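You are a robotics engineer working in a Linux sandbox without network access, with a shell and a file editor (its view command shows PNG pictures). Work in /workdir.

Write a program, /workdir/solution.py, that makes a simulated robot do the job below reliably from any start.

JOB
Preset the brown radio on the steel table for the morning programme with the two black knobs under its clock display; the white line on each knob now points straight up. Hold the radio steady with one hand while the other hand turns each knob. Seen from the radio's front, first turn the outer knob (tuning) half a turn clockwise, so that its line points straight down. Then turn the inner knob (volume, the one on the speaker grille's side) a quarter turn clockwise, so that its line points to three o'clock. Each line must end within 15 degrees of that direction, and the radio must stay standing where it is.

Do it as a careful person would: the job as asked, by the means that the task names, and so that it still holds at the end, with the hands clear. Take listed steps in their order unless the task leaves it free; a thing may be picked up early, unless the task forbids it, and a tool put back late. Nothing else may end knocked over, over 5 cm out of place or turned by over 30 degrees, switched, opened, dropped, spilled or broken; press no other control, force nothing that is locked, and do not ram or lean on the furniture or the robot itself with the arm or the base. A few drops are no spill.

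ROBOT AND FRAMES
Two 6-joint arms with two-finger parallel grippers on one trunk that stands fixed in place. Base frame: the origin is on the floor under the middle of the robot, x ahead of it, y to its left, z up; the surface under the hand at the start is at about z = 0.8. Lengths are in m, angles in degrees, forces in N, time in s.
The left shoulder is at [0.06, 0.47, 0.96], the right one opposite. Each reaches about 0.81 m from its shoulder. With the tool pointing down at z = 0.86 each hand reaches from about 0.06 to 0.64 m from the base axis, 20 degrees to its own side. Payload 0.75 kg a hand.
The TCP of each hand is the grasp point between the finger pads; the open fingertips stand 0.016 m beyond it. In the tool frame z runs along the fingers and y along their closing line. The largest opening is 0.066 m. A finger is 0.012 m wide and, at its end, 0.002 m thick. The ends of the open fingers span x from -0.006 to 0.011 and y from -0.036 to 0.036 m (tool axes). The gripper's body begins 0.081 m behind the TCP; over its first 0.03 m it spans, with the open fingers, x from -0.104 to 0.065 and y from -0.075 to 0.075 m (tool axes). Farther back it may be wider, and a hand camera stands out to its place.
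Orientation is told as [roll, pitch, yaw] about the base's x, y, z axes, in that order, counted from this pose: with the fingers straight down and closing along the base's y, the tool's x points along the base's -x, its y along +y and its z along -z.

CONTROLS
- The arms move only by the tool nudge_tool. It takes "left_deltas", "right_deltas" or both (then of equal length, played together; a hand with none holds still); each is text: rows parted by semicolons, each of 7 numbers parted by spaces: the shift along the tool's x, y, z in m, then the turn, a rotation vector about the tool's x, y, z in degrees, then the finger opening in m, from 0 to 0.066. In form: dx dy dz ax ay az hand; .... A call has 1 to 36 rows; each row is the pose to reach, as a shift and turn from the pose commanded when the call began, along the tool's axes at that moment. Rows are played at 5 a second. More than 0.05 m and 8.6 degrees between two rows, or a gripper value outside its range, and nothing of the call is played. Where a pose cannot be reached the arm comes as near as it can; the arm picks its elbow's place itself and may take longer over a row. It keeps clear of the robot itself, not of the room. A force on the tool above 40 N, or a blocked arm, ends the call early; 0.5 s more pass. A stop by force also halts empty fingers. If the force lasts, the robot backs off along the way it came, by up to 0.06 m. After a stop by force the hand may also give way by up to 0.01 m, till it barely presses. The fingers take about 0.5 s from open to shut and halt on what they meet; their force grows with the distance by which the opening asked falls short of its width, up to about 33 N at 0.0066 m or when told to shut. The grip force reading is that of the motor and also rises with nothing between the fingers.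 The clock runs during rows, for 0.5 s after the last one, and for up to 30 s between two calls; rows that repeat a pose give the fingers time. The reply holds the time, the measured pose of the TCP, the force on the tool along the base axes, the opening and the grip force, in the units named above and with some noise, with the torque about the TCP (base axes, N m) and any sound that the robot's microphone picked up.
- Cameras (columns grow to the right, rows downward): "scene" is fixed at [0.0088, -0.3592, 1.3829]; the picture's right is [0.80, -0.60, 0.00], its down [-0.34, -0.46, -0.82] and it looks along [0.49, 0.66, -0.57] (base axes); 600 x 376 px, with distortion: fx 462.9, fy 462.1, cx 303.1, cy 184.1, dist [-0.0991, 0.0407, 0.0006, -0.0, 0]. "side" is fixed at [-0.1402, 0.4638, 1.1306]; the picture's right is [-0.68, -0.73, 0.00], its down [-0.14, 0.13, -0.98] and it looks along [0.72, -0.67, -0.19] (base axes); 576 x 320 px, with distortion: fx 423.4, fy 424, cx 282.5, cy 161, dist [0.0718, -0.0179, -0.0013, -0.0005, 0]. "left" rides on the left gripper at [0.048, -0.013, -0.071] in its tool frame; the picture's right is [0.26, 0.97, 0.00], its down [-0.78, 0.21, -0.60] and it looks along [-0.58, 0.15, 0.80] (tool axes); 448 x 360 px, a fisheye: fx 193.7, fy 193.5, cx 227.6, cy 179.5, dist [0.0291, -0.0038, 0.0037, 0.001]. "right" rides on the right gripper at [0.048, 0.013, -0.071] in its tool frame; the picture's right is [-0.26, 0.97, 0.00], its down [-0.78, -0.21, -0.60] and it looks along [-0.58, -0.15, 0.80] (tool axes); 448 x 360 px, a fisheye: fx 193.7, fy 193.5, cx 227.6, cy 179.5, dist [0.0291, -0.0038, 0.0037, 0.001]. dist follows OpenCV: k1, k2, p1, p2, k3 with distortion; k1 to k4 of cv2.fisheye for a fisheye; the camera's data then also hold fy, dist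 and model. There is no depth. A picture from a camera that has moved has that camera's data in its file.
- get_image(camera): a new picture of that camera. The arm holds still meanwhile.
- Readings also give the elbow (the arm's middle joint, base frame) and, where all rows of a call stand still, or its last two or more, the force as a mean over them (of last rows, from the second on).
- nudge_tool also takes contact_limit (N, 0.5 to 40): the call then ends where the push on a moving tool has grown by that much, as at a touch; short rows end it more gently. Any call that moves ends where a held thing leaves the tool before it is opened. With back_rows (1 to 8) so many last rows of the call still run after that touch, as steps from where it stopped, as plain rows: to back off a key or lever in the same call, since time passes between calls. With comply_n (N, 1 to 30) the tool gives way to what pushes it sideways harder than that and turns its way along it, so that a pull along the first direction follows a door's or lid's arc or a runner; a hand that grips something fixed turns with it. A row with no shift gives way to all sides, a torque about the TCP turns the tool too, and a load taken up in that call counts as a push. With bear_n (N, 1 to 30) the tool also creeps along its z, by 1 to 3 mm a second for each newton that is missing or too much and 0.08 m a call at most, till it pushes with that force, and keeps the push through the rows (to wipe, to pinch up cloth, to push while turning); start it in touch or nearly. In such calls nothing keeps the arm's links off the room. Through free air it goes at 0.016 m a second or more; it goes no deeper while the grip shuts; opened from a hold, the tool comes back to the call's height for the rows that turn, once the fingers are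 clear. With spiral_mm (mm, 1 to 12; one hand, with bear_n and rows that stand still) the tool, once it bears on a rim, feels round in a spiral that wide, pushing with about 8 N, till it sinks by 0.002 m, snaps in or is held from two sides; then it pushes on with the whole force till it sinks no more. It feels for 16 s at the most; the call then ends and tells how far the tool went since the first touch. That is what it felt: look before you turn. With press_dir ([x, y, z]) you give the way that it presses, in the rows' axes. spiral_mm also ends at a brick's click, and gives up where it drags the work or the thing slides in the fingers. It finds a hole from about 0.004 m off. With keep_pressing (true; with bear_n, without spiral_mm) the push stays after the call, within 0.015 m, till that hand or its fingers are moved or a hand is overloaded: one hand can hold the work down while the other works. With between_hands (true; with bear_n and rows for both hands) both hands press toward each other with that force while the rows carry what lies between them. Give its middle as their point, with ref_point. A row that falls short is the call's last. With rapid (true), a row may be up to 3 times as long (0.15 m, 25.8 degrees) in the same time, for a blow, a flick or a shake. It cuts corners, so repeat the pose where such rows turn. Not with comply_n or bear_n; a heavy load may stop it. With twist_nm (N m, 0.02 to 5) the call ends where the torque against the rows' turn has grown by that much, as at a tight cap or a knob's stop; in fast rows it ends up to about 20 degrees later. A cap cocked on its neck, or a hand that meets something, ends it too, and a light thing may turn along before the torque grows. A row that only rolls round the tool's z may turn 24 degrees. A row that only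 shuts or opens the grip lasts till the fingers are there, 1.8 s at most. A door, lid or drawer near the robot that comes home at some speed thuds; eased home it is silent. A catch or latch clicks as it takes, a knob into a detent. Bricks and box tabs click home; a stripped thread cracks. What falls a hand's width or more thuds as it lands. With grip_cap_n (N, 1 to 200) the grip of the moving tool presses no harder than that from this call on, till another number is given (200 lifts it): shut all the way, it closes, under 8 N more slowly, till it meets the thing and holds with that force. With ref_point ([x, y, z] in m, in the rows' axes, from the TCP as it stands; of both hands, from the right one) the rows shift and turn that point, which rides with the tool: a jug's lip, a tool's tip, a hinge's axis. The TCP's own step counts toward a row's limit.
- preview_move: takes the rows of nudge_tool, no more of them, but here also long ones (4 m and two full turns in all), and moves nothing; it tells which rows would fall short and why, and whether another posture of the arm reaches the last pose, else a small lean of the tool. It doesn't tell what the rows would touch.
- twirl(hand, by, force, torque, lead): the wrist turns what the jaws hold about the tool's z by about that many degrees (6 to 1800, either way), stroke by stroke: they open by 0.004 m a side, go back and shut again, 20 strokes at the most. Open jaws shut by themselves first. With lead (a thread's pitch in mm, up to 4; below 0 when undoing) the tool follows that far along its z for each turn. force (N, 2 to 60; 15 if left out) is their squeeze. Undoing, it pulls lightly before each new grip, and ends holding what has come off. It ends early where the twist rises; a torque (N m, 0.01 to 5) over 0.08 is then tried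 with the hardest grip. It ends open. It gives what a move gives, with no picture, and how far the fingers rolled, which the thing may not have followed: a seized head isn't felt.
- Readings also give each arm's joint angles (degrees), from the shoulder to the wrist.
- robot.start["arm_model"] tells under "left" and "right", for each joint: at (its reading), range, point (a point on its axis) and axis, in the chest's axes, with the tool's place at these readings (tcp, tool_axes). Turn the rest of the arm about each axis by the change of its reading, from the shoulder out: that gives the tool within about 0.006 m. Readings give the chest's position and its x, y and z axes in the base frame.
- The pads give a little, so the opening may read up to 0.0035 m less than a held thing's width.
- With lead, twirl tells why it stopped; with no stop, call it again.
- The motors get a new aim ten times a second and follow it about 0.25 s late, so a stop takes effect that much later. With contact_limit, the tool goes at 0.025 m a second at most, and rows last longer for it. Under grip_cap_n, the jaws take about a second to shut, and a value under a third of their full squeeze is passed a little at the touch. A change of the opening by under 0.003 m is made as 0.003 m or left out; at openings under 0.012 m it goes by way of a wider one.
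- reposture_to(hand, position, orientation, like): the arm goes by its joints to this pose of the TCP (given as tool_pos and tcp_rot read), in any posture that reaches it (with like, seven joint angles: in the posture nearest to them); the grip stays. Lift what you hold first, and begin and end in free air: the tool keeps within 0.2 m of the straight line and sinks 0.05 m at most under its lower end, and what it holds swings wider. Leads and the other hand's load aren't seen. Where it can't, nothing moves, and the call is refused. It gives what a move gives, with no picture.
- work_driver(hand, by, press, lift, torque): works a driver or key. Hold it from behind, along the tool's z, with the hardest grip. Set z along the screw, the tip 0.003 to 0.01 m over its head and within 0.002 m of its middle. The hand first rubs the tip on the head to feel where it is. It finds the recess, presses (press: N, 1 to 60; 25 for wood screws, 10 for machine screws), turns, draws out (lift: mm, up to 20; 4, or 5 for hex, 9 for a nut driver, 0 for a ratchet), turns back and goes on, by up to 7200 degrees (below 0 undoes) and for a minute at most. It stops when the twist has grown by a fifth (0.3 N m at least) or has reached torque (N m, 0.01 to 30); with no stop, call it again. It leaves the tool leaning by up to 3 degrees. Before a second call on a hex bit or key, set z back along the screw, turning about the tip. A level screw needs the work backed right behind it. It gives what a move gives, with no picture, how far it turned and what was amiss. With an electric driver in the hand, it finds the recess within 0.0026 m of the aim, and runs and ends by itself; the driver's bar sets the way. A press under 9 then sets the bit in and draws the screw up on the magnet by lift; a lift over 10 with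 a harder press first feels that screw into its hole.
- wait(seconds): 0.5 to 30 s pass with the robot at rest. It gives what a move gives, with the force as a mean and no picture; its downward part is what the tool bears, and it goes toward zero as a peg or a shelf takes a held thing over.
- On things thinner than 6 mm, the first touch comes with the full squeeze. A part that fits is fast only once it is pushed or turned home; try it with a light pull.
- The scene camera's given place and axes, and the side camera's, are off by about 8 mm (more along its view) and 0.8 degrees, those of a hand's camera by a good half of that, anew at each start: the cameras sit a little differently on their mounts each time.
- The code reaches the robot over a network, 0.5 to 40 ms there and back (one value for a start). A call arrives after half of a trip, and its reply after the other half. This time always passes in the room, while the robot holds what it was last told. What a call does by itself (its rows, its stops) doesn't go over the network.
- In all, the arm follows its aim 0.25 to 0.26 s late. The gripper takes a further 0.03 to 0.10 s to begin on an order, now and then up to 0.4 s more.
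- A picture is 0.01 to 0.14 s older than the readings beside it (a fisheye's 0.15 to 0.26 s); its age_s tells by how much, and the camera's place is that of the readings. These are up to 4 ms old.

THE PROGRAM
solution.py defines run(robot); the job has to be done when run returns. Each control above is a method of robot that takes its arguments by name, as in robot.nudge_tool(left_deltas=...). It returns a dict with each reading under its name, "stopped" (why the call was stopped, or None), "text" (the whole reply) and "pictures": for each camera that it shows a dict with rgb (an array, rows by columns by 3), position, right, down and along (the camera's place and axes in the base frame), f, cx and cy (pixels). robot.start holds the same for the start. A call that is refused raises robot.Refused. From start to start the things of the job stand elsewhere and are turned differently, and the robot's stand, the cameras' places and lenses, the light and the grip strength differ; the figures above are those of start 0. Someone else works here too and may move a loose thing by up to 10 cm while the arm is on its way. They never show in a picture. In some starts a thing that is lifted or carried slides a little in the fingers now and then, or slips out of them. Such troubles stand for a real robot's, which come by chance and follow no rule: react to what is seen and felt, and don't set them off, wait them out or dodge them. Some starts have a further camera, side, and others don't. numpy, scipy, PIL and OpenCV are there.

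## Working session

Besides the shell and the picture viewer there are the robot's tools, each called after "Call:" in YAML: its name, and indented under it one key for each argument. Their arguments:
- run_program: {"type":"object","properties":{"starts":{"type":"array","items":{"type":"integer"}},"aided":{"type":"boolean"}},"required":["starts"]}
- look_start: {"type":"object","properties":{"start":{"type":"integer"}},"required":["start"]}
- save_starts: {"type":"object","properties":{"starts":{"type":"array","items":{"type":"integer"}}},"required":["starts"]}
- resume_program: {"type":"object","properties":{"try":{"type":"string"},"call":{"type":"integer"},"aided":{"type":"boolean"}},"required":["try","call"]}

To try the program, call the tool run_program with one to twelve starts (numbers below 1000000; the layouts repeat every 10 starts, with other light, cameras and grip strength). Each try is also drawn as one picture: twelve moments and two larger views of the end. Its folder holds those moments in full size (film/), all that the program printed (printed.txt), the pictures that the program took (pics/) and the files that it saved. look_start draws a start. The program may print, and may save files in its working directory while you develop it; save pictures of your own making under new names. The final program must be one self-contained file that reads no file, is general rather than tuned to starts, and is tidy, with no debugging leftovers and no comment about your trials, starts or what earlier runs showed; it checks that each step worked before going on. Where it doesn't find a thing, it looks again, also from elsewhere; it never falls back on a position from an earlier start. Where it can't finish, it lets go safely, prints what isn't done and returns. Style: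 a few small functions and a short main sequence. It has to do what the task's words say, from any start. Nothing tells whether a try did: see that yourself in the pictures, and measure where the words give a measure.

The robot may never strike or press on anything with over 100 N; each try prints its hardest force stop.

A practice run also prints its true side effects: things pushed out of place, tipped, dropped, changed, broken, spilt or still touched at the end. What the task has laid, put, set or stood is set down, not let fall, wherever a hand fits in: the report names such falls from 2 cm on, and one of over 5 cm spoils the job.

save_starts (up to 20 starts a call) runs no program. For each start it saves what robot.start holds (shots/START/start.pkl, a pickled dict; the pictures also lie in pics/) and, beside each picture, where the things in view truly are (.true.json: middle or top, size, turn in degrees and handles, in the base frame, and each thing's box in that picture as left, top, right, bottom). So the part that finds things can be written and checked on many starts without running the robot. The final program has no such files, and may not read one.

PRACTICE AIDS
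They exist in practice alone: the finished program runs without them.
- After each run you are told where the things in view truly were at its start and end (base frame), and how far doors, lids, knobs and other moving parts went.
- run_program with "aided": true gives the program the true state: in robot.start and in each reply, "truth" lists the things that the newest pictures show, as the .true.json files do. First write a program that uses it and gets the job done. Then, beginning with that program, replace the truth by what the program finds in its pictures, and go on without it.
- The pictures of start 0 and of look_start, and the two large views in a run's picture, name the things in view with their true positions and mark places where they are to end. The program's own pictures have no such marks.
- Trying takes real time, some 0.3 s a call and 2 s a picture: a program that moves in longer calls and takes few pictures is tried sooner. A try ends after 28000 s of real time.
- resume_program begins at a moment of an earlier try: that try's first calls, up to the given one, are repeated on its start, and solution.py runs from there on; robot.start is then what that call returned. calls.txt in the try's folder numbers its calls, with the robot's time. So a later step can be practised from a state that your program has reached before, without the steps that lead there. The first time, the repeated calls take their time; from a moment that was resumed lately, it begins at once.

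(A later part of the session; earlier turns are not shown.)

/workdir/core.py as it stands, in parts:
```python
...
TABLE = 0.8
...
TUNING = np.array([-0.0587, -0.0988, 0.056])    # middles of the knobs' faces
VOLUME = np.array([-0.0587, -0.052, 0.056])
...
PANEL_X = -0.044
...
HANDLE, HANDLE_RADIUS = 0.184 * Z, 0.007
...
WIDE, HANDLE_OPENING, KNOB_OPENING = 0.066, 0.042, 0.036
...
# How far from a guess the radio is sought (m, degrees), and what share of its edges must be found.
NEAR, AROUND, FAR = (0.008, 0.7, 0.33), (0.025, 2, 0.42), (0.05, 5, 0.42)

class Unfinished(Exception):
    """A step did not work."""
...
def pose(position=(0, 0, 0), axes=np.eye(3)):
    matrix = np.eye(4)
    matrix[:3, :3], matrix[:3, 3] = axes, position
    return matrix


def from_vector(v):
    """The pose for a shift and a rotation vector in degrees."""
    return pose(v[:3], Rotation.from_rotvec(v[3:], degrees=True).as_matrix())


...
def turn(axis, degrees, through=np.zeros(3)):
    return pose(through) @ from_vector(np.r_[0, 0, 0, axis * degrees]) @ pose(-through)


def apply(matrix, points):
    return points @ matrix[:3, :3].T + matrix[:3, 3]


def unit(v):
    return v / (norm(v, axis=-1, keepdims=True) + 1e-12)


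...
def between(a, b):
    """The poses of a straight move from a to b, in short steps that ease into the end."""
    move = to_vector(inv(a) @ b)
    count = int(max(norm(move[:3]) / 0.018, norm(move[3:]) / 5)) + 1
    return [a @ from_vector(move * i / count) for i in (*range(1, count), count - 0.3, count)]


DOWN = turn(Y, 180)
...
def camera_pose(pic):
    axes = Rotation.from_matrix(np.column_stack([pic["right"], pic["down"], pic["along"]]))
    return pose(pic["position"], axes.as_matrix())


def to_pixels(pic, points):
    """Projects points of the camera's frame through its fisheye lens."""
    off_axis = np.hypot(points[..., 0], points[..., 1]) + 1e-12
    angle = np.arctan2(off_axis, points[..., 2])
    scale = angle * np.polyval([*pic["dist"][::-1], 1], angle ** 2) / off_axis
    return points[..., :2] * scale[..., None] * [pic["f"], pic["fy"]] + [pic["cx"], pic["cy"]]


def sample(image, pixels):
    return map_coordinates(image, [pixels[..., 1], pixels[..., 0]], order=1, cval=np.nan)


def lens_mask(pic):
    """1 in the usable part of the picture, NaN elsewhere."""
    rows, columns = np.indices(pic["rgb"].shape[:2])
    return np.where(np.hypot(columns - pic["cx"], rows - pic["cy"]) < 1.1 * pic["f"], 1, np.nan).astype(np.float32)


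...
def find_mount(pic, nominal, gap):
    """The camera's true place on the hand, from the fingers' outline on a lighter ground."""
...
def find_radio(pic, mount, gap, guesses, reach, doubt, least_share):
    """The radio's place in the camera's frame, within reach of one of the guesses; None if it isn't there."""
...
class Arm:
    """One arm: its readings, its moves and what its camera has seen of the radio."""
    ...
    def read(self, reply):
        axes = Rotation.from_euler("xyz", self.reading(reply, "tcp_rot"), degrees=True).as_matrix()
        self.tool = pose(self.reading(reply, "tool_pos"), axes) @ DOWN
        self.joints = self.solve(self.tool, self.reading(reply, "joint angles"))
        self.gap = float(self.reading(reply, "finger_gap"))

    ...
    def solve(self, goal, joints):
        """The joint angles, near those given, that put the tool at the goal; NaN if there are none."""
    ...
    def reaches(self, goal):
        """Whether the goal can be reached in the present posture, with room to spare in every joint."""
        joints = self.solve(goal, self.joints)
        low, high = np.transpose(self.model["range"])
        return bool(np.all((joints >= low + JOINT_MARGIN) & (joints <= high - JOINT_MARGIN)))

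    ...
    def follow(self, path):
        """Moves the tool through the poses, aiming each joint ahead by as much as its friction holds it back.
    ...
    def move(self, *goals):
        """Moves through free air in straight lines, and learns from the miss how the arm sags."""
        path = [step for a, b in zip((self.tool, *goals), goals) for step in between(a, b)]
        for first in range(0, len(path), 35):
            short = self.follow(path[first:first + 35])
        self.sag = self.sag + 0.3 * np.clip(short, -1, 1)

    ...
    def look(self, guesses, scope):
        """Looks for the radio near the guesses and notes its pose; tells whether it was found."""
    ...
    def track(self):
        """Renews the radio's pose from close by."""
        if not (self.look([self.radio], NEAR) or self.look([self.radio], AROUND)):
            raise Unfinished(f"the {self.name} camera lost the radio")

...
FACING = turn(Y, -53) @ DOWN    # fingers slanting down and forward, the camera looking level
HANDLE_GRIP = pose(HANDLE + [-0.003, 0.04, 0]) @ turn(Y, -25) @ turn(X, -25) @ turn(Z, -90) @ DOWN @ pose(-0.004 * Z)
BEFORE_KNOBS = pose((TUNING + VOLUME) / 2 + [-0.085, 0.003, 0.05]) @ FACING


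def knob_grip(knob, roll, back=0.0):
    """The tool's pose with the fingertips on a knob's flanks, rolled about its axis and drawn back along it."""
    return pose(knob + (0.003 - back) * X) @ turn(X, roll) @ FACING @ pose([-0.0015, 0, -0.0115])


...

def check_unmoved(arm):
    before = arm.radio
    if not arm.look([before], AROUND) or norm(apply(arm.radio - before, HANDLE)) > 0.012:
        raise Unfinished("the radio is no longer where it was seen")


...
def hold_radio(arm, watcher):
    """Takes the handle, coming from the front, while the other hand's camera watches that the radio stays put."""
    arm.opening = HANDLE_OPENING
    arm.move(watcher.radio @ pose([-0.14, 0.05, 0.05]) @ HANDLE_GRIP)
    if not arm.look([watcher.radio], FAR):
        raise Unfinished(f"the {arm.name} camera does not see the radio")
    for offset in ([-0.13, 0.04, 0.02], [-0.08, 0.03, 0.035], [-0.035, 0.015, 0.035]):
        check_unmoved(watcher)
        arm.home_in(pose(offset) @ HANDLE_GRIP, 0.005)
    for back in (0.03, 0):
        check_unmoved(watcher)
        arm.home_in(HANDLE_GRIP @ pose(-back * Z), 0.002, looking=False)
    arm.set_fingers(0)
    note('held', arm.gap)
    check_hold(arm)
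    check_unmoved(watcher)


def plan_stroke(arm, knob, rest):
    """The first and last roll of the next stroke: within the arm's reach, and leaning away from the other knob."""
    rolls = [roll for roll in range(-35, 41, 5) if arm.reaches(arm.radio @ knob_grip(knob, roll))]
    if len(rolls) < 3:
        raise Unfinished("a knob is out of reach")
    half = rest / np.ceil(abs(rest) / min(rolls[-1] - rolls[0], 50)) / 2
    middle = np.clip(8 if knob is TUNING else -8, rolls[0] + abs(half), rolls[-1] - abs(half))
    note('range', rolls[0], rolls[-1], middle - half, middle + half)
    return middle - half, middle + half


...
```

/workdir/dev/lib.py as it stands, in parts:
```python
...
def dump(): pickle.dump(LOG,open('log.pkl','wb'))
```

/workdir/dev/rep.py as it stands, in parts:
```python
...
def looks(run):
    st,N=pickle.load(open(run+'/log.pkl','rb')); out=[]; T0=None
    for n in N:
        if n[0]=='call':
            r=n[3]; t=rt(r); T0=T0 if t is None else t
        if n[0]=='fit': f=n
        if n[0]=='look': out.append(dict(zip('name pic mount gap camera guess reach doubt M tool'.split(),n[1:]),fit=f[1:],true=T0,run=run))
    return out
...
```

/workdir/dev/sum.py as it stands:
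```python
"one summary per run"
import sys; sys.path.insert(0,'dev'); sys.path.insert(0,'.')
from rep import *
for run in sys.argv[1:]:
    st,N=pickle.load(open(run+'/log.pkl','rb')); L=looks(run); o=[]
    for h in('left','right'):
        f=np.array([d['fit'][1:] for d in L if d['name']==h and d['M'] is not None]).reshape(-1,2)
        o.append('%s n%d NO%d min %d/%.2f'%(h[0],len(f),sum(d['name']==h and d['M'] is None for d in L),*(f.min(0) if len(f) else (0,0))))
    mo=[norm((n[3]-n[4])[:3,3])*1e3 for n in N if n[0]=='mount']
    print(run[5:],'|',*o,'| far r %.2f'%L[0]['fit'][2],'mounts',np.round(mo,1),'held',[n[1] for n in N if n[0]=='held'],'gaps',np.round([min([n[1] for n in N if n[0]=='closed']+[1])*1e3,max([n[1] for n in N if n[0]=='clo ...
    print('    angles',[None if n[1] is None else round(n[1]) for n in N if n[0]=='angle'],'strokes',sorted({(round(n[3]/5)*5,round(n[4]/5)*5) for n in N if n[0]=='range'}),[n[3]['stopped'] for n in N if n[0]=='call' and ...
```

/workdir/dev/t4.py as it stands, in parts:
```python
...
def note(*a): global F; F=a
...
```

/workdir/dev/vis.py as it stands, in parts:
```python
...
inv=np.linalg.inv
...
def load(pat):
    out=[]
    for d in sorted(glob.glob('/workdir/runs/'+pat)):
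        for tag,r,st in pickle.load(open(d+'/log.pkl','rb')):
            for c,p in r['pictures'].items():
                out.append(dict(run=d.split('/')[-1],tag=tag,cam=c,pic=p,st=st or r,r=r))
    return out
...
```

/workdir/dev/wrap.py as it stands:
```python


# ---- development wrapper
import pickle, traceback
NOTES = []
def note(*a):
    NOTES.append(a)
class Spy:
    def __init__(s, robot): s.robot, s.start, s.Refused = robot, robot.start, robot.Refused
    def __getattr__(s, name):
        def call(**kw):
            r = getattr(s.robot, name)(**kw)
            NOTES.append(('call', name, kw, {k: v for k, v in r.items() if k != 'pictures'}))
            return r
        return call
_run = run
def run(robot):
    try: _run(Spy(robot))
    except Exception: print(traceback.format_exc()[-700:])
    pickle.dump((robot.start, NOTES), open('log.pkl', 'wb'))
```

View /workdir/v/a.png

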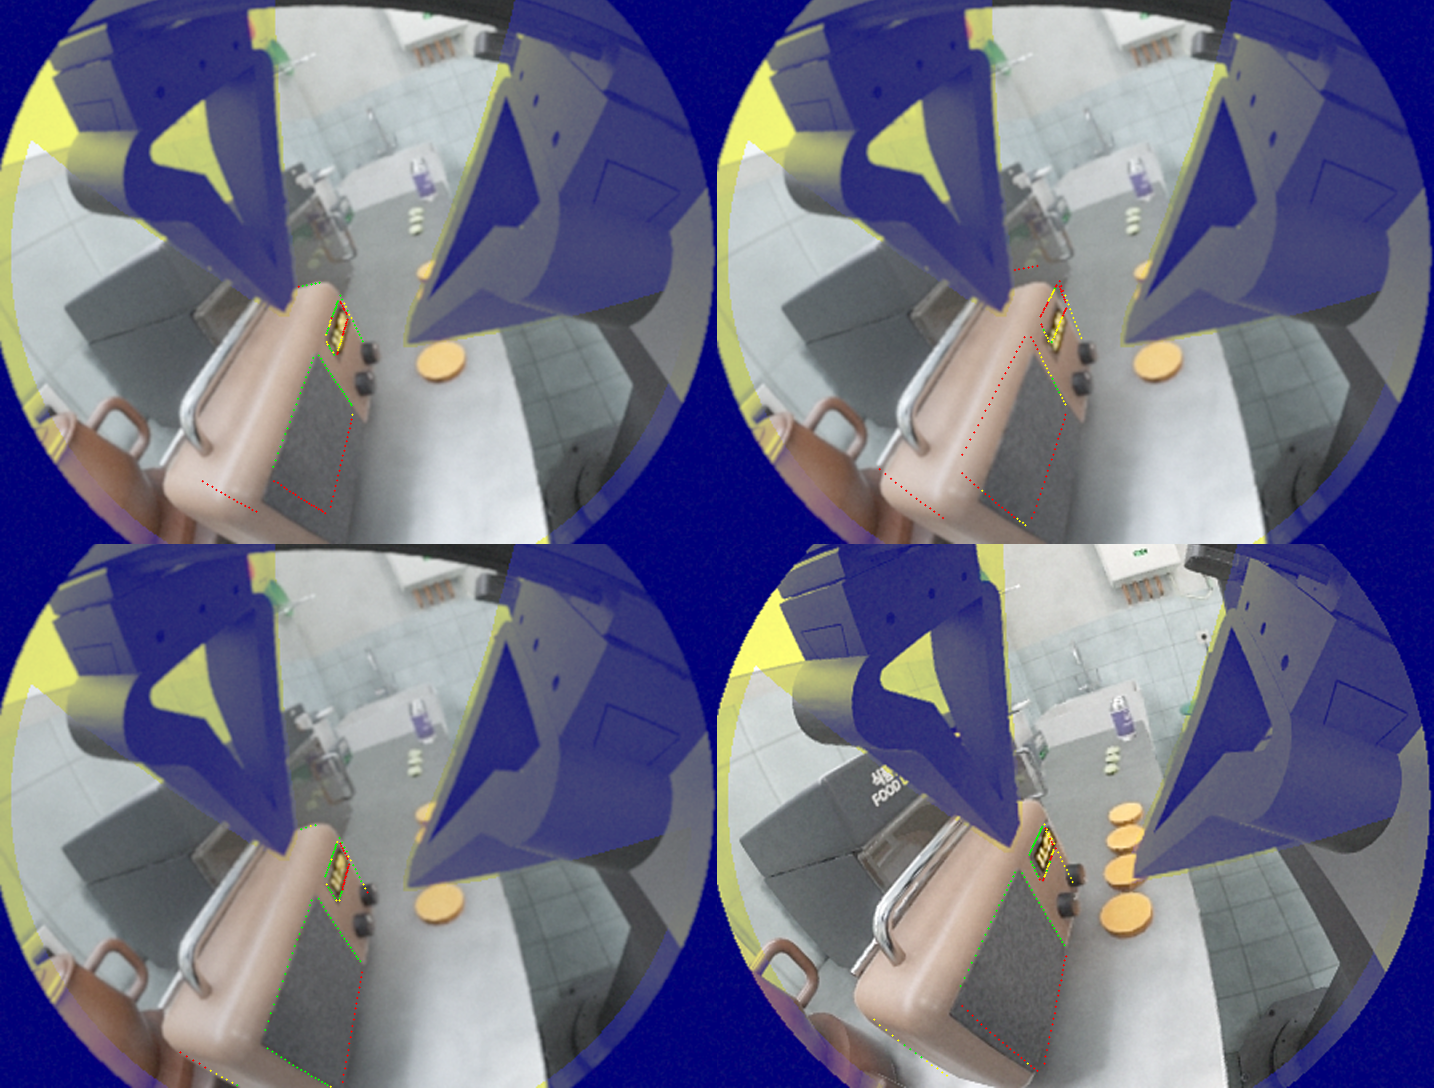

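```bash
cd /workdir && cat > dev/t10.py <<'EOF'
"strategies for the left camera's first look"
import sys; sys.path.insert(0,'dev'); sys.path.insert(0,'.')
from rep import *
import core,itertools as it
F=[]; core.note=lambda *a:F.append(a[1:])
def go(d,G,reach,doubt): find_radio(d['pic'],d['mount'],d['gap'],[inv(d['camera'])@g for g in G],reach,doubt,0); return F[-1]
sh=lambda g,O:[pose(o)@g for o in O]
S={'A':lambda d,g:go(d,[g],.05,5),
   'B':lambda d,g:go(d,sh(g,it.product([0],(-.02,.02),(-.02,.02))),.025,5),
   'C':lambda d,g:go(d,sh(g,it.product((-.015,.015),(-.02,.02),(-.02,.02))),.025,5),
   'E':lambda d,g:go(d,sh(g,[[0,k*.7,k*.7] for k in(-.045,-.015,.015,.045)]),.025,5),
   'F':lambda d,g:go(d,[g],.03,4)}
rng=np.random.default_rng(0); out=[]
for run in sorted(glob.glob('runs/0*[89]_*')+glob.glob('runs/010_*'))[int(sys.argv[1])::2]:
    d=[d for d in looks(run) if d['name']=='left'][0]; P=pose([-.03,-.04,.11]); R=[]
    for k in range(5):
        g=d['guess']@P@from_vector(rng.normal(size=6)*np.repeat([.008,1.5],3)*(k>0))@inv(P)
        R.append([f(d,g) for f in S.values()])
    best=max((r for x in R for r in x),key=lambda r:r[1])
    out+=[[(norm(apply(r[0]-best[0],HANDLE+.04*Y)),r[2],best[2]) for r in x] for x in R]
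np.save('/tmp/s%s.npy'%sys.argv[1],out)
EOF
export OMP_NUM_THREADS=1; python3 dev/t10.py 0 & python3 dev/t10.py 1; wait; cat > dev/t10b.py <<'EOF'
import numpy as np
A=np.vstack([np.load('/tmp/s%d.npy'%i) for i in(0,1)]); print(len(A),'best share min',A[:,0,2].min())
for j in range(A.shape[1]):
    e,s=A[:,j,0],A[:,j,1]; print(j,'>8mm',(e>.008).sum(),'accepted of these',((e>.008)&(s>.42)).sum(),'rejected',(s<=.42).sum(),'max accepted err',e[s>.42].max().round(3))
EOF
python3 dev/t10b.py
```

```text
100 best share min 0.5166764927887127
0 >8mm 7 accepted of these 3 rejected 4 max accepted err 0.012
1 >8mm 0 accepted of these 0 rejected 0 max accepted err 0.001
2 >8mm 0 accepted of these 0 rejected 0 max accepted err 0.001
3 >8mm 0 accepted of these 0 rejected 0 max accepted err 0.001
4 >8mm 2 accepted of these 0 rejected 2 max accepted err 0.001
```

```bash
cd /workdir && python3 - <<'EOF'
s=open('core.py').read()
def rep(a,b,n=1):
    global s
    assert s.count(a)==n,(s.count(a),a)
    s=s.replace(a,b)
rep("(0.025, 2, 0.42), (0.05, 5, 0.42)","(0.025, 3, 0.42), (0.05, 6, 0.42)")
rep('''def check_unmoved(arm):''','''def sight_radio(arm, rough):
    """Finds the radio from in front of its handle, given the rough pose that the other arm has seen."""
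    guesses = [pose([0, dy, dz]) @ rough for dy in (-0.02, 0.02) for dz in (-0.02, 0.02)]
    for offset in ([-0.14, 0.05, 0.05], [-0.17, 0.08, 0.03]):
        arm.move(rough @ pose(offset) @ HANDLE_GRIP)
        if arm.look(guesses, AROUND):
            return
    raise Unfinished(f"the {arm.name} camera does not see the radio")


def check_unmoved(arm):''')
rep('''    arm.opening = HANDLE_OPENING
    arm.move(watcher.radio @ pose([-0.14, 0.05, 0.05]) @ HANDLE_GRIP)
    if not arm.look([watcher.radio], FAR):
        raise Unfinished(f"the {arm.name} camera does not see the radio")
''','''    sight_radio(arm, watcher.radio)
    arm.opening = HANDLE_OPENING
''')
rep('''    rolls = [roll for roll in range(-35, 41, 5) if arm.reaches(arm.radio @ knob_grip(knob, roll))]
    if len(rolls) < 3:
        raise Unfinished("a knob is out of reach")
    half = rest / np.ceil(abs(rest) / min(rolls[-1] - rolls[0], 50)) / 2
    middle = np.clip(8 if knob is TUNING else -8, rolls[0] + abs(half), rolls[-1] - abs(half))
    note('range', rolls[0], rolls[-1], middle - half, middle + half)
''','''    rolls = [roll for roll in range(-35, 56, 5) if arm.reaches(arm.radio @ knob_grip(knob, roll))]
    if len(rolls) < 3:
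        raise Unfinished("a knob is out of reach")
    low, high = rolls[0], min(rolls[-1], max(40, rolls[0] + 20))
    half = rest / np.ceil(abs(rest) / min(high - low, 50)) / 2
    middle = np.clip(8 if knob is TUNING else -8, low + abs(half), high - abs(half))
    note('range', low, high, middle - half, middle + half)
''')
open('core.py','w').write(s)
EOF
sed -i "s/'C':lambda d,g:.*/'C':lambda d,g:go(d,sh(g,it.product([0],(-.02,.02),(-.02,.02))),.025,3),/; /'E':lambda/d" dev/t10.py
cat > dev/t11.py <<'EOF'
"stress: colour cast, brightness, blur, grain"
import sys; sys.path.insert(0,'dev'); sys.path.insert(0,'.')
from rep import *
import core
F=[]; core.note=lambda *a:F.append(a[1:]); rng=np.random.default_rng(0)
V={'same':(1,1,1,0,0),'warm':(1.1,1,.86,0,0),'cool':(.9,1,1.12,0,0),'dark':(.65,.65,.65,0,2),'bright':(1.4,1.4,1.4,0,0),'blur':(1,1,1,1.1,0),'grain':(1,1,1,0,6)}
def mod(p,v):
    im=p['rgb']*np.float32(v[:3])
    if v[3]: im=cv2.GaussianBlur(im,(0,0),v[3])
    return dict(p,rgb=np.uint8(np.clip(im+rng.normal(size=im.shape)*v[4],0,255)))
G=[pose([x,y,TABLE])@turn(Z,yaw) for x in np.arange(.41,.7,.09) for y in np.arange(-.15,.25,.09) for yaw in(-14,0,14)]
out={}
for run in sorted(glob.glob('runs/010_*'))[int(sys.argv[1])::2]:
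    L=[d for d in looks(run) if d['M'] is not None]; l=[d for d in L if d['name']=='left']; r=[d for d in L if d['name']=='right']
    st,N=pickle.load(open(run+'/log.pkl','rb'))
    for k,v in V.items():
        for tag,d,g,sc in(('survey',r[0],G,FAR),('left1',l[0],[pose([0,a,b])@l[0]['guess'] for a in(-.02,.02) for b in(-.02,.02)],AROUND),('leftN',l[-1],[l[-1]['guess']],NEAR),('knob',min(r,key=lambda d:d['fit'][2]),None,NEAR)):
            g=g or [d['guess']]; M=find_radio(mod(d['pic'],v),d['mount'],d['gap'],[inv(d['camera'])@x for x in g],*sc)
            out.setdefault((k,tag),[]).append((M is not None,F[-1][2],1e3*norm(apply(F[-1][0]-d['M'],HANDLE+.04*Y if tag[0]=='l' else VOLUME))))
        for n in [n for n in N if n[0]=='mount'][:2]:
            nom=inv(pose(st[n[1]+'_tool_pos'],Rotation.from_euler('xyz',st[n[1]+'_tcp_rot'],degrees=True).as_matrix())@DOWN)@camera_pose(st['pictures'][n[1]])
            out.setdefault((k,'mount'),[]).append((1,1,1e3*norm((find_mount(mod(n[2],v),nom,.066)-n[3])[:3,3])))
pickle.dump(out,open('/tmp/st%s.pkl'%sys.argv[1],'wb'))
EOF
cat > dev/t11b.py <<'EOF'
import pickle,numpy as np
a,b=[pickle.load(open('/tmp/st%d.pkl'%i,'rb')) for i in(0,1)]; last=None
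for k in a:
    v=np.array(a[k]+b[k],float)
    if k[0]!=last: print('\n%-7s'%k[0],end='')
    last=k[0]; ok=v[:,0]>0; print('| %s miss %d sh %.2f err %.1f '%(k[1],(~ok).sum(),v[:,1].min(),v[ok,2].max() if ok.any() else -1),end='')
EOF
export OMP_NUM_THREADS=1; python3 dev/t10.py 0 & python3 dev/t10.py 1; wait; python3 dev/t10b.py; python3 dev/t11.py 0 & python3 dev/t11.py 1; wait; python3 dev/t11b.py
```

```text
100 best share min 0.5166764927887127
0 >8mm 7 accepted of these 3 rejected 4 max accepted err 0.012
1 >8mm 0 accepted of these 0 rejected 0 max accepted err 0.001
2 >8mm 0 accepted of these 0 rejected 0 max accepted err 0.001
3 >8mm 2 accepted of these 0 rejected 2 max accepted err 0.001

same   | survey miss 0 sh 0.64 err 1.2 | left1 miss 0 sh 0.53 err 11.4 | leftN miss 0 sh 0.77 err 0.0 | knob miss 0 sh 0.40 err 0.0 | mount miss 0 sh 1.00 err 0.2 
warm   | survey miss 1 sh 0.20 err 1.8 | left1 miss 0 sh 0.58 err 11.3 | leftN miss 0 sh 0.81 err 0.8 | knob miss 0 sh 0.45 err 0.5 | mount miss 0 sh 1.00 err 0.3 
cool   | survey miss 0 sh 0.46 err 14.1 | left1 miss 1 sh 0.38 err 11.6 | leftN miss 2 sh 0.41 err 1.4 | knob miss 7 sh 0.24 err 0.9 | mount miss 0 sh 1.00 err 0.4 
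dark   | survey miss 0 sh 0.47 err 1.8 | left1 miss 0 sh 0.44 err 11.7 | leftN miss 0 sh 0.64 err 0.4 | knob miss 4 sh 0.27 err 0.6 | mount miss 0 sh 1.00 err 0.2 
bright | survey miss 0 sh 0.65 err 0.8 | left1 miss 0 sh 0.53 err 10.9 | leftN miss 0 sh 0.75 err 0.8 | knob miss 0 sh 0.40 err 0.4 | mount miss 0 sh 1.00 err 21.0 
blur   | survey miss 0 sh 0.60 err 1.4 | left1 miss 0 sh 0.50 err 12.1 | leftN miss 0 sh 0.75 err 0.4 | knob miss 0 sh 0.39 err 0.3 | mount miss 0 sh 1.00 err 0.3 
grain  | survey miss 0 sh 0.43 err 6.7 | left1 miss 3 sh 0.32 err 9.8 | leftN miss 0 sh 0.54 err 0.7 | knob miss 2 sh 0.31 err 0.7 | mount miss 0 sh 1.00 err 0.2 
```

```bash
cd /workdir && python3 - <<'EOF'
import sys; sys.path.insert(0,'dev'); sys.path.insert(0,'.')
from rep import *
np.set_printoptions(precision=2,floatmode='fixed')
rows=[]
for run in sorted(glob.glob('runs/00[6-9]_*')+glob.glob('runs/010_*')):
    st,N=pickle.load(open(run+'/log.pkl','rb')); L=[d for d in looks(run) if d['name']=='right' and d['M'] is not None]
    n=[n for n in N if n[0]=='mount' and n[1]=='right'][0]; p=n[2]
    m=np.isfinite(lens_mask(p)); c=np.median(p['rgb'][m].astype(float)/ (p['rgb'][m][:,1:2]+.01),0)
    d=L[0]; P=np.array([[PANEL_X,y,z] for y in np.linspace(-.105,-.03,8) for z in(.08,.088)]); uv=to_pixels(d['pic'],apply(d['M'],P))
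    b=np.array([np.median(sample(d['pic']['rgb'][:,:,i].astype(np.float32),uv)) for i in range(3)])
    rows.append((c[0]/c[2],run[5:],c[[0,2]],b.round(),round(b[1]/b[2],2),round(b[0]-(b[1]+b[2])/2),round(d['fit'][2],2),round(min(x['fit'][2] for x in L),2)))
for r in sorted(rows,key=lambda r:r[0]): print('%.2f'%r[0],*r[1:])
EOF
```

```text
0.94 010_start47 [0.95 1.02] [126.00  99.00  82.00] 1.21 36 0.69 0.45
0.96 008_start34 [0.96 0.99] [149.00 118.00  96.00] 1.22 42 0.74 0.51
0.97 010_start261 [0.97 1.00] [125.00  96.00  79.00] 1.22 37 0.81 0.48
0.97 009_start39 [0.99 1.02] [106.00  81.00  68.00] 1.19 31 0.78 0.55
0.97 010_start827 [0.97 1.00] [110.00  84.00  69.00] 1.22 34 0.71 0.46
0.97 010_start594 [0.96 0.99] [132.00 103.00  85.00] 1.21 38 0.65 0.53
0.98 010_start48 [0.98 1.00] [127.00  99.00  83.00] 1.2 36 0.69 0.49
0.98 009_start36 [0.98 1.00] [107.00  82.00  66.00] 1.24 33 0.8 0.41
0.98 010_start1049 [0.97 0.99] [108.00  83.00  68.00] 1.22 32 0.7 0.49
0.99 007_start27 [0.97 0.99] [124.00  94.00  76.00] 1.24 39 0.79 0.42
0.99 006_start27 [0.97 0.99] [124.00  95.00  77.00] 1.24 38 0.77 0.53
0.99 006_start20 [0.98 0.99] [112.00  85.00  68.00] 1.25 35 0.72 0.36
1.00 010_start605 [0.98 0.99] [119.00  91.00  74.00] 1.22 37 0.71 0.43
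1.00 008_start30 [1.00 1.00] [124.00  93.00  77.00] 1.22 39 0.6 0.44
1.00 010_start150 [0.98 0.98] [106.00  80.00  64.00] 1.25 34 0.64 0.42
1.01 008_start33 [0.99 0.98] [147.00 112.00  89.00] 1.25 47 0.71 0.39
1.01 010_start483 [1.00 0.99] [118.00  87.00  70.00] 1.24 40 0.83 0.4
1.02 008_start31 [1.00 0.98] [117.00  87.00  70.00] 1.26 38 0.74 0.41
1.03 008_start35 [1.00 0.97] [130.00  98.00  78.00] 1.25 42 0.73 0.38
1.03 010_start372 [0.99 0.96] [121.00  91.00  71.00] 1.29 40 0.85 0.5
1.04 010_start938 [1.00 0.96] [134.00 101.00  81.00] 1.25 43 0.78 0.6
1.06 010_start716 [1.01 0.96] [111.00  82.00  64.00] 1.3 38 0.7 0.48
1.08 008_start32 [1.03 0.95] [126.00  91.00  69.00] 1.31 46 0.83 0.44
1.08 007_start24 [1.02 0.94] [115.00  85.00  65.00] 1.31 40 0.67 0.48
```

```bash
cd /workdir && python3 - <<'EOF'
s=open('core.py').read()
def rep(a,b,n=1):
    global s
    assert s.count(a)==n,(s.count(a),a)
    s=s.replace(a,b)
rep('''NEAR, AROUND, FAR = (0.008, 0.7, 0.33), (0.025, 3, 0.42), (0.05, 6, 0.42)
''','''NEAR, NEARBY = (0.008, 0.7, 0.35), (0.018, 1.5, 0.25)
AROUND, FAR = (0.025, 3, 0.42), (0.05, 6, 0.42)
''')
rep("self.look([self.radio], NEAR) or self.look([self.radio], AROUND)","self.look([self.radio], NEAR) or self.look([self.radio], NEARBY)")
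open('core.py','w').write(s)
EOF
cat > dev/t12.py <<'EOF'
"track() from a guess that is off by up to 15 mm, plain and dimmed pictures"
import sys; sys.path.insert(0,'dev'); sys.path.insert(0,'.')
from rep import *
import core
F=[]; core.note=lambda *a:F.append(a[1:]); rng=np.random.default_rng(0); out=[]
for run in sorted(glob.glob('runs/010_*'))[int(sys.argv[1])::2]:
    L=[d for d in looks(run) if d['M'] is not None and d['reach']<.01]
    for d in L[:4]+L[4::2]:
        for gain in(1,.7):
            p=dict(d['pic'],rgb=np.uint8(d['pic']['rgb']*gain)); r=rng.uniform(0,.015); P=pose(VOLUME)
            g=d['M']@P@from_vector(np.r_[unit(rng.normal(size=3))*r,rng.normal(size=3)*.5])@inv(P); k=0
            M=find_radio(p,d['mount'],d['gap'],[g],*NEAR)
            if M is None: M=find_radio(p,d['mount'],d['gap'],[g],*NEARBY); k=1
            out.append((d['name']=='right',gain,r,k,-1 if M is None else 1e3*norm(apply(M-d['M'],(VOLUME+TUNING)/2 if d['name']=='right' else HANDLE+.04*Y)),F[-1][2]))
np.save('/tmp/s%s.npy'%sys.argv[1],out)
EOF
export OMP_NUM_THREADS=1; python3 dev/t12.py 0 & python3 dev/t12.py 1; wait; python3 - <<'EOF'
import numpy as np
np.set_printoptions(precision=3,suppress=True)
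A=np.vstack([np.load('/tmp/s%d.npy'%i) for i in(0,1)])
for h in(0,1):
  for g in(1,.7):
    B=A[(A[:,0]==h)&(A[:,1]==g)]; print(h,g,len(B),'fallback',B[:,3].sum(),'lost',(B[:,4]<0).sum(),'err pct',np.percentile(B[:,4],[50,90,99,100]))
print(A[(A[:,4]>2)&(A[:,0]==1)])
EOF
```

```text
0 1 44 fallback 0.0 lost 0 err pct [0.771 2.854 8.791 9.449]
0 0.7 44 fallback 0.0 lost 0 err pct [0.729 3.088 5.539 5.544]
1 1 213 fallback 1.0 lost 0 err pct [0.121 0.355 0.624 1.547]
1 0.7 213 fallback 0.0 lost 0 err pct [0.188 0.486 0.839 2.73 ]
[[1.    0.7   0.004 0.    2.73  0.621]]
```

```bash
cd /workdir && cat > dev/drag.py <<'EOF'

# ---- development only: put the radio elsewhere first, then the job must cope
_hold_radio, DONE = hold_radio, []
def hold_radio(arm, watcher):
    _hold_radio(arm, watcher)
    if not DONE:
        DONE.append(1); y = watcher.radio[1, 3]
        shift = np.array([0.025, 0.05, 0] if y > 0.1 else [0, -0.095, 0] if y < 0 else [-0.045, -0.08, 0])
        up = pose(0.006 * Z); t = arm.tool
        arm.follow(between(t, up @ t) + between(up @ t, pose(shift) @ up @ t) + between(pose(shift) @ up @ t, pose(shift) @ t))
        check_unmoved(watcher)
EOF
cat core.py dev/drag.py dev/wrap.py > solution.py
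```

```text
(no output)
```

Call:
run_program:
  starts: [59,52,50]
  aided: true

```text
start 59: the program ran to its end; ended at 252 s after 226 calls; force stops 0; side effects: none; picture: runs/011_start59/film.png
truly, at the start (base frame, m): kitchen radio middle [0.494, 0.13, 0.896], turned -85.0 degrees; kitchen radio tuning knob middle [0.451, 0.028, 0.856], turned to 0.0 degrees (shut 0.0, open 270.0); kitchen radio volume knob middle [0.447, 0.074, 0.856], turned to 0.0 degrees (shut 0.0, open 270.0); fresh persimmon slice middle [0.385, -0.1, 0.806], turned 90.0 degrees; fresh persimmon slice middle [0.385, -0.175, 0.806], turned 90.0 degrees; fresh persimmon slice middle [0.385, -0.025, 0.806], turned 90.0 degrees; dehydrator dial middle [0.555, -0.22, 1.038], turned to -0.0 degrees (shut 0.0, open 100.0); fresh persimmon slice middle [0.385, 0.05, 0.806], turned 90.0 degrees; dehydrator door middle [0.574, -0.082, 0.9], turned to 0.0 degrees (shut 0.0, open 100.0); dried jujube middle [0.425, 0.3, 0.809], turned -140.0 degrees; radish end middle [0.415, -0.4, 0.81], turned 90.0 degrees; dried jujube middle [0.429, 0.347, 0.808], turned -155.0 degrees; dried jujube middle [0.425, 0.4, 0.809], turned -180.0 degrees; kitchen tongs middle [0.35, 0.465, 0.815], turned 94.0 degrees; tea brewer start key middle [0.575, 0.302, 0.827], slid to -0.0 (shut 0.0, open 0.003); radish end middle [0.415, -0.47, 0.81], turned 130.0 degrees
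truly, at the end (base frame, m): kitchen radio middle [0.508, 0.17, 0.896], turned -88.0 degrees; kitchen radio tuning knob middle [0.46, 0.07, 0.856], turned to 180.0 degrees (shut 0.0, open 270.0); kitchen radio volume knob middle [0.458, 0.117, 0.856], turned to 90.2 degrees (shut 0.0, open 270.0); fresh persimmon slice middle [0.385, 0.05, 0.806], turned 90.0 degrees; fresh persimmon slice middle [0.385, -0.025, 0.806], turned 90.0 degrees; brewing jug lid middle [0.695, 0.33, 1.005], turned 90.0 degrees; fresh persimmon slice middle [0.385, -0.1, 0.806], turned 90.0 degrees; dried jujube middle [0.425, 0.3, 0.809], turned -140.0 degrees; tea brewer start key middle [0.575, 0.302, 0.827], slid to -0.0 (shut 0.0, open 0.003); dried jujube middle [0.429, 0.347, 0.808], turned -155.0 degrees; earthen brewing jug middle [0.695, 0.306, 0.924], turned -90.0 degrees; dried jujube middle [0.425, 0.4, 0.809], turned -180.0 degrees; fresh persimmon slice middle [0.385, -0.175, 0.806], turned 90.0 degrees; herbal tea brewer middle [0.688, 0.33, 0.831], turned -90.0 degrees; dehydrator door middle [0.574, -0.082, 0.9], turned to 0.0 degrees (shut 0.0, open 100.0); kitchen tongs middle [0.35, 0.465, 0.815], turned 94.0 degrees
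truly, parts that move: kitchen radio tuning knob turns from 0 (shut) to 270 (open) degrees: 0 at the start, 0 to 180 on the way, 180 at the end; kitchen radio volume knob turns from 0 (shut) to 270 (open) degrees: 0 at the start, 0 to 91.1 on the way, 90.2 at the end; dehydrator dial turns from 0 (shut) to 100 (open) degrees: -0 at the start, -0 to -0 on the way, -0 at the end; dehydrator door turns from 0 (shut) to 100 (open) degrees: 0 at the start, 0 to 0 on the way, 0 at the end; tea brewer start key slides from 0 (shut) to 3 (open) mm: -0 at the start, -0 to -0 on the way, -0 at the end
Letting go: the radio is no longer where it was seen.
Both knobs are set.

start 52: the program ran to its end; ended at 193 s after 163 calls; force stops 0; side effects: none; picture: runs/011_start52/film.png
truly, at the start (base frame, m): kitchen radio middle [0.532, -0.023, 0.896], turned -94.0 degrees; kitchen radio tuning knob middle [0.473, -0.118, 0.856], turned to 0.0 degrees (shut 0.0, open 270.0); kitchen radio volume knob middle [0.477, -0.071, 0.856], turned to 0.0 degrees (shut 0.0, open 270.0); fresh persimmon slice middle [0.435, -0.05, 0.806], turned 90.0 degrees; dried jujube middle [0.475, 0.2, 0.809], turned -140.0 degrees; dried jujube middle [0.479, 0.247, 0.808], turned -155.0 degrees; fresh persimmon slice middle [0.435, -0.125, 0.806], turned 90.0 degrees; dried jujube middle [0.475, 0.3, 0.809], turned 180.0 degrees; fresh persimmon slice middle [0.435, -0.2, 0.806], turned 90.0 degrees; dehydrator dial middle [0.605, -0.32, 1.038], turned to -0.0 degrees (shut 0.0, open 100.0); kitchen tongs middle [0.4, 0.365, 0.815], turned 94.0 degrees; fresh persimmon slice middle [0.435, -0.275, 0.806], turned 90.0 degrees; tea brewer start key middle [0.625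, 0.202, 0.827], slid to -0.0 (shut 0.0, open 0.003); dehydrator door middle [0.624, -0.182, 0.9], turned to 0.0 degrees (shut 0.0, open 100.0); brewing jug lid middle [0.745, 0.23, 1.005], turned 90.0 degrees; earthen brewing jug middle [0.745, 0.206, 0.924], turned -90.0 degrees
truly, at the end (base frame, m): kitchen radio middle [0.529, -0.02, 0.896], turned -94.0 degrees; kitchen radio tuning knob middle [0.47, -0.115, 0.856], turned to 180.0 degrees (shut 0.0, open 270.0); kitchen radio volume knob middle [0.474, -0.068, 0.856], turned to 90.1 degrees (shut 0.0, open 270.0); fresh persimmon slice middle [0.435, -0.05, 0.806], turned 90.0 degrees; fresh persimmon slice middle [0.435, -0.125, 0.806], turned 90.0 degrees; fresh persimmon slice middle [0.435, -0.2, 0.806], turned 90.0 degrees; fresh persimmon slice middle [0.435, -0.275, 0.806], turned 90.0 degrees; dried jujube middle [0.475, 0.2, 0.809], turned -140.0 degrees; tea brewer start key middle [0.625, 0.202, 0.827], slid to -0.0 (shut 0.0, open 0.003); brewing jug lid middle [0.745, 0.23, 1.005], turned 90.0 degrees; dehydrator door middle [0.624, -0.182, 0.9], turned to 0.0 degrees (shut 0.0, open 100.0); dried jujube middle [0.479, 0.247, 0.808], turned -155.0 degrees; earthen brewing jug middle [0.745, 0.206, 0.924], turned -90.0 degrees; dried jujube middle [0.475, 0.3, 0.809], turned 180.0 degrees; herbal tea brewer middle [0.739, 0.23, 0.831], turned -90.0 degrees; dehydrator dial middle [0.605, -0.32, 1.038], turned to -0.0 degrees (shut 0.0, open 100.0)
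truly, parts that move: kitchen radio tuning knob turns from 0 (shut) to 270 (open) degrees: 0 at the start, 0 to 180 on the way, 180 at the end; kitchen radio volume knob turns from 0 (shut) to 270 (open) degrees: 0 at the start, 0 to 90.3 on the way, 90.1 at the end; dehydrator dial turns from 0 (shut) to 100 (open) degrees: -0 at the start, -0 to -0 on the way, -0 at the end; tea brewer start key slides from 0 (shut) to 3 (open) mm: -0 at the start, -0 to -0 on the way, -0 at the end; dehydrator door turns from 0 (shut) to 100 (open) degrees: 0 at the start, 0 to 0 on the way, 0 at the end
Letting go: the left arm cannot reach far enough.
Both knobs are set.

start 50: the program ran to its end; ended at 182 s after 146 calls; force stops 0; side effects: radio was pushed out of place; picture: runs/011_start50/film.png
truly, at the start (base frame, m): kitchen radio middle [0.455, 0.066, 0.896], turned -92.0 degrees; kitchen radio tuning knob middle [0.4, -0.032, 0.856], turned to 0.0 degrees (shut 0.0, open 270.0); kitchen radio volume knob middle [0.402, 0.015, 0.856], turned to 0.0 degrees (shut 0.0, open 270.0); fresh persimmon slice middle [0.335, -0.075, 0.806], turned 90.0 degrees; fresh persimmon slice middle [0.335, -0.15, 0.806], turned 90.0 degrees; fresh persimmon slice middle [0.335, 0.0, 0.806], turned 90.0 degrees; fresh persimmon slice middle [0.335, -0.225, 0.806], turned 90.0 degrees; dehydrator dial middle [0.505, -0.27, 1.038], turned to -0.0 degrees (shut 0.0, open 100.0); dehydrator door middle [0.524, -0.132, 0.9], turned to 0.0 degrees (shut 0.0, open 100.0); dried jujube middle [0.375, 0.25, 0.809], turned -140.0 degrees; dried jujube middle [0.379, 0.297, 0.808], turned -155.0 degrees; dried jujube middle [0.375, 0.35, 0.809], turned 180.0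 degrees; tea brewer start key middle [0.525, 0.252, 0.827], slid to -0.0 (shut 0.0, open 0.003); brewing jug lid middle [0.645, 0.28, 1.005], turned 90.0 degrees; kitchen tongs middle [0.3, 0.415, 0.815], turned 94.0 degrees; earthen brewing jug middle [0.645, 0.256, 0.924], turned -90.0 degrees
truly, at the end (base frame, m): kitchen radio middle [0.433, -0.005, 0.896], turned -91.0 degrees; kitchen radio tuning knob middle [0.38, -0.103, 0.856], turned to 180.0 degrees (shut 0.0, open 270.0); kitchen radio volume knob middle [0.381, -0.057, 0.856], turned to 90.2 degrees (shut 0.0, open 270.0); fresh persimmon slice middle [0.335, -0.075, 0.806], turned 90.0 degrees; fresh persimmon slice middle [0.335, 0.0, 0.806], turned 90.0 degrees; fresh persimmon slice middle [0.335, -0.15, 0.806], turned 90.0 degrees; fresh persimmon slice middle [0.335, -0.225, 0.806], turned 90.0 degrees; dehydrator door middle [0.524, -0.132, 0.9], turned to 0.0 degrees (shut 0.0, open 100.0); dried jujube middle [0.375, 0.25, 0.809], turned -140.0 degrees; tea brewer start key middle [0.525, 0.252, 0.827], slid to -0.0 (shut 0.0, open 0.003); brewing jug lid middle [0.645, 0.28, 1.005], turned 90.0 degrees; dried jujube middle [0.379, 0.297, 0.808], turned -155.0 degrees; earthen brewing jug middle [0.645, 0.256, 0.924], turned -90.0 degrees; dehydrator dial middle [0.505, -0.27, 1.038], turned to -0.0 degrees (shut 0.0, open 100.0); dried jujube middle [0.375, 0.35, 0.809], turned 180.0 degrees; herbal tea brewer middle [0.639, 0.28, 0.831], turned -90.0 degrees
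truly, parts that move: kitchen radio tuning knob turns from 0 (shut) to 270 (open) degrees: 0 at the start, 0 to 180.7 on the way, 180 at the end; kitchen radio volume knob turns from 0 (shut) to 270 (open) degrees: 0 at the start, 0 to 90.4 on the way, 90.2 at the end; dehydrator dial turns from 0 (shut) to 100 (open) degrees: -0 at the start, -0 to -0 on the way, -0 at the end; dehydrator door turns from 0 (shut) to 100 (open) degrees: 0 at the start, 0 to 0 on the way, 0 at the end; tea brewer start key slides from 0 (shut) to 3 (open) mm: -0 at the start, -0 to -0 on the way, -0 at the end
Letting go: the radio is no longer where it was seen.
Both knobs are set.
```

```bash
cd /workdir && cat > dev/t13.py <<'EOF'
import sys; sys.path.insert(0,'dev'); sys.path.insert(0,'.')
import core,pickle
from core import *
class R: start=pickle.load(open('shots/0/start.pkl','rb'))
a=Arm(R,'left'); a.joints=np.array([29,27,0,71,20,52,-80.])
def grip(y,tx): return pose(HANDLE+[-.003,y,0])@turn(Y,-25)@turn(X,tx)@turn(Z,-90)@DOWN@pose(-.004*Z)
print('elbow angle (2 = straight) at grip; columns: (y,tilt)',*[(y,t) for y,t in((.04,-25),(.055,-25),(.04,-35),(.04,-45),(.055,-45))])
for p in((.455,.066,-2),(.532,-.023,-4),(.569,.035,-1),(.532,-.07,0),(.532,-.12,0),(.569,-.06,0),(.49,-.08,0),(.57,-.11,0),(.42,.2,0)):
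    T=pose([p[0],p[1],.8])@turn(Z,p[2])
    print(p,*['%5.0f%s'%(a.solve(T@grip(y,t),a.joints)[3],' ' if a.reaches(T@grip(y,t)) else '!') for y,t in((.04,-25),(.055,-25),(.04,-35),(.04,-45),(.055,-45))])
EOF
python3 dev/t13.py; python3 dev/sum.py runs/011_start59 | cut -c1-260
```

```text
elbow angle (2 = straight) at grip; columns: (y,tilt) (0.04, -25) (0.055, -25) (0.04, -35) (0.04, -45) (0.055, -45)
(0.455, 0.066, -2)    92     94     97    101    103 
(0.532, -0.023, -4)    50     54     58     64     67 
(0.569, 0.035, -1)    55     59     62     67     69 
(0.532, -0.07, 0)    26     37     45     54     59 
(0.532, -0.12, 0)   nan!   nan!   nan!    32     41 
(0.569, -0.06, 0)   nan!   nan!    27     42     47 
(0.49, -0.08, 0)    44     50     57     65     69 
(0.57, -0.11, 0)   nan!   nan!   nan!   nan!   nan!
(0.42, 0.2, 0)   117    118    120    122    123 
011_start59 | l n8 NO0 min 40/0.54 r n80 NO0 min 68/0.61 | far r 0.80 mounts [0.3 0.2 0.2 0.0] held [0.0116, 0.0116] gaps [26.2 27.0] drift 2
    angles [0, 35, 72, 108, 145, 180, 0, 20, 36, 58, 73, 90, 180, 89] strokes [(0, 35), (20, 35), (20, 40)] [] set()
```

```bash
cd /workdir && cp core.py dev/core_v3.py && python3 - <<'EOF'
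s=open('core.py').read()
def rep(a,b,n=1):
    global s
    assert s.count(a)==n,(s.count(a),a)
    s=s.replace(a,b)
rep('''HANDLE_GRIP = pose(HANDLE + [-0.003, 0.04, 0]) @ turn(Y, -25) @ turn(X, -25) @ turn(Z, -90) @ DOWN @ pose(-0.004 * Z)
''','')
rep('''def knob_grip(''','''def handle_grip(slant):
    """The tool's pose with the fingers across the handle, slanting along it by so many degrees."""
    across = turn(Z, -90) @ DOWN @ pose(-0.004 * Z)
    return pose(HANDLE + [-0.003, 0.04, 0]) @ turn(Y, -25) @ turn(X, -slant) @ across


def knob_grip(''')
rep("rough @ pose(offset) @ HANDLE_GRIP","rough @ pose(offset) @ handle_grip(25)")
rep('''    arm.opening = HANDLE_OPENING
    for offset''','''    grip = next((grip for grip in map(handle_grip, (25, 35, 45)) if arm.reaches(arm.radio @ grip)), None)
    if grip is None:
        raise Unfinished("the handle is out of reach")
    arm.opening = HANDLE_OPENING
    for offset''')
rep("pose(offset) @ HANDLE_GRIP","pose(offset) @ grip")
rep("HANDLE_GRIP @ pose(-back * Z)","grip @ pose(-back * Z)")
open('core.py','w').write(s)
EOF
sed 's/map(handle_grip, (25, 35, 45))/map(handle_grip, (45,))/' core.py > /tmp/c.py; cat /tmp/c.py dev/wrap.py > solution.py
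```

```text
(no output)
```

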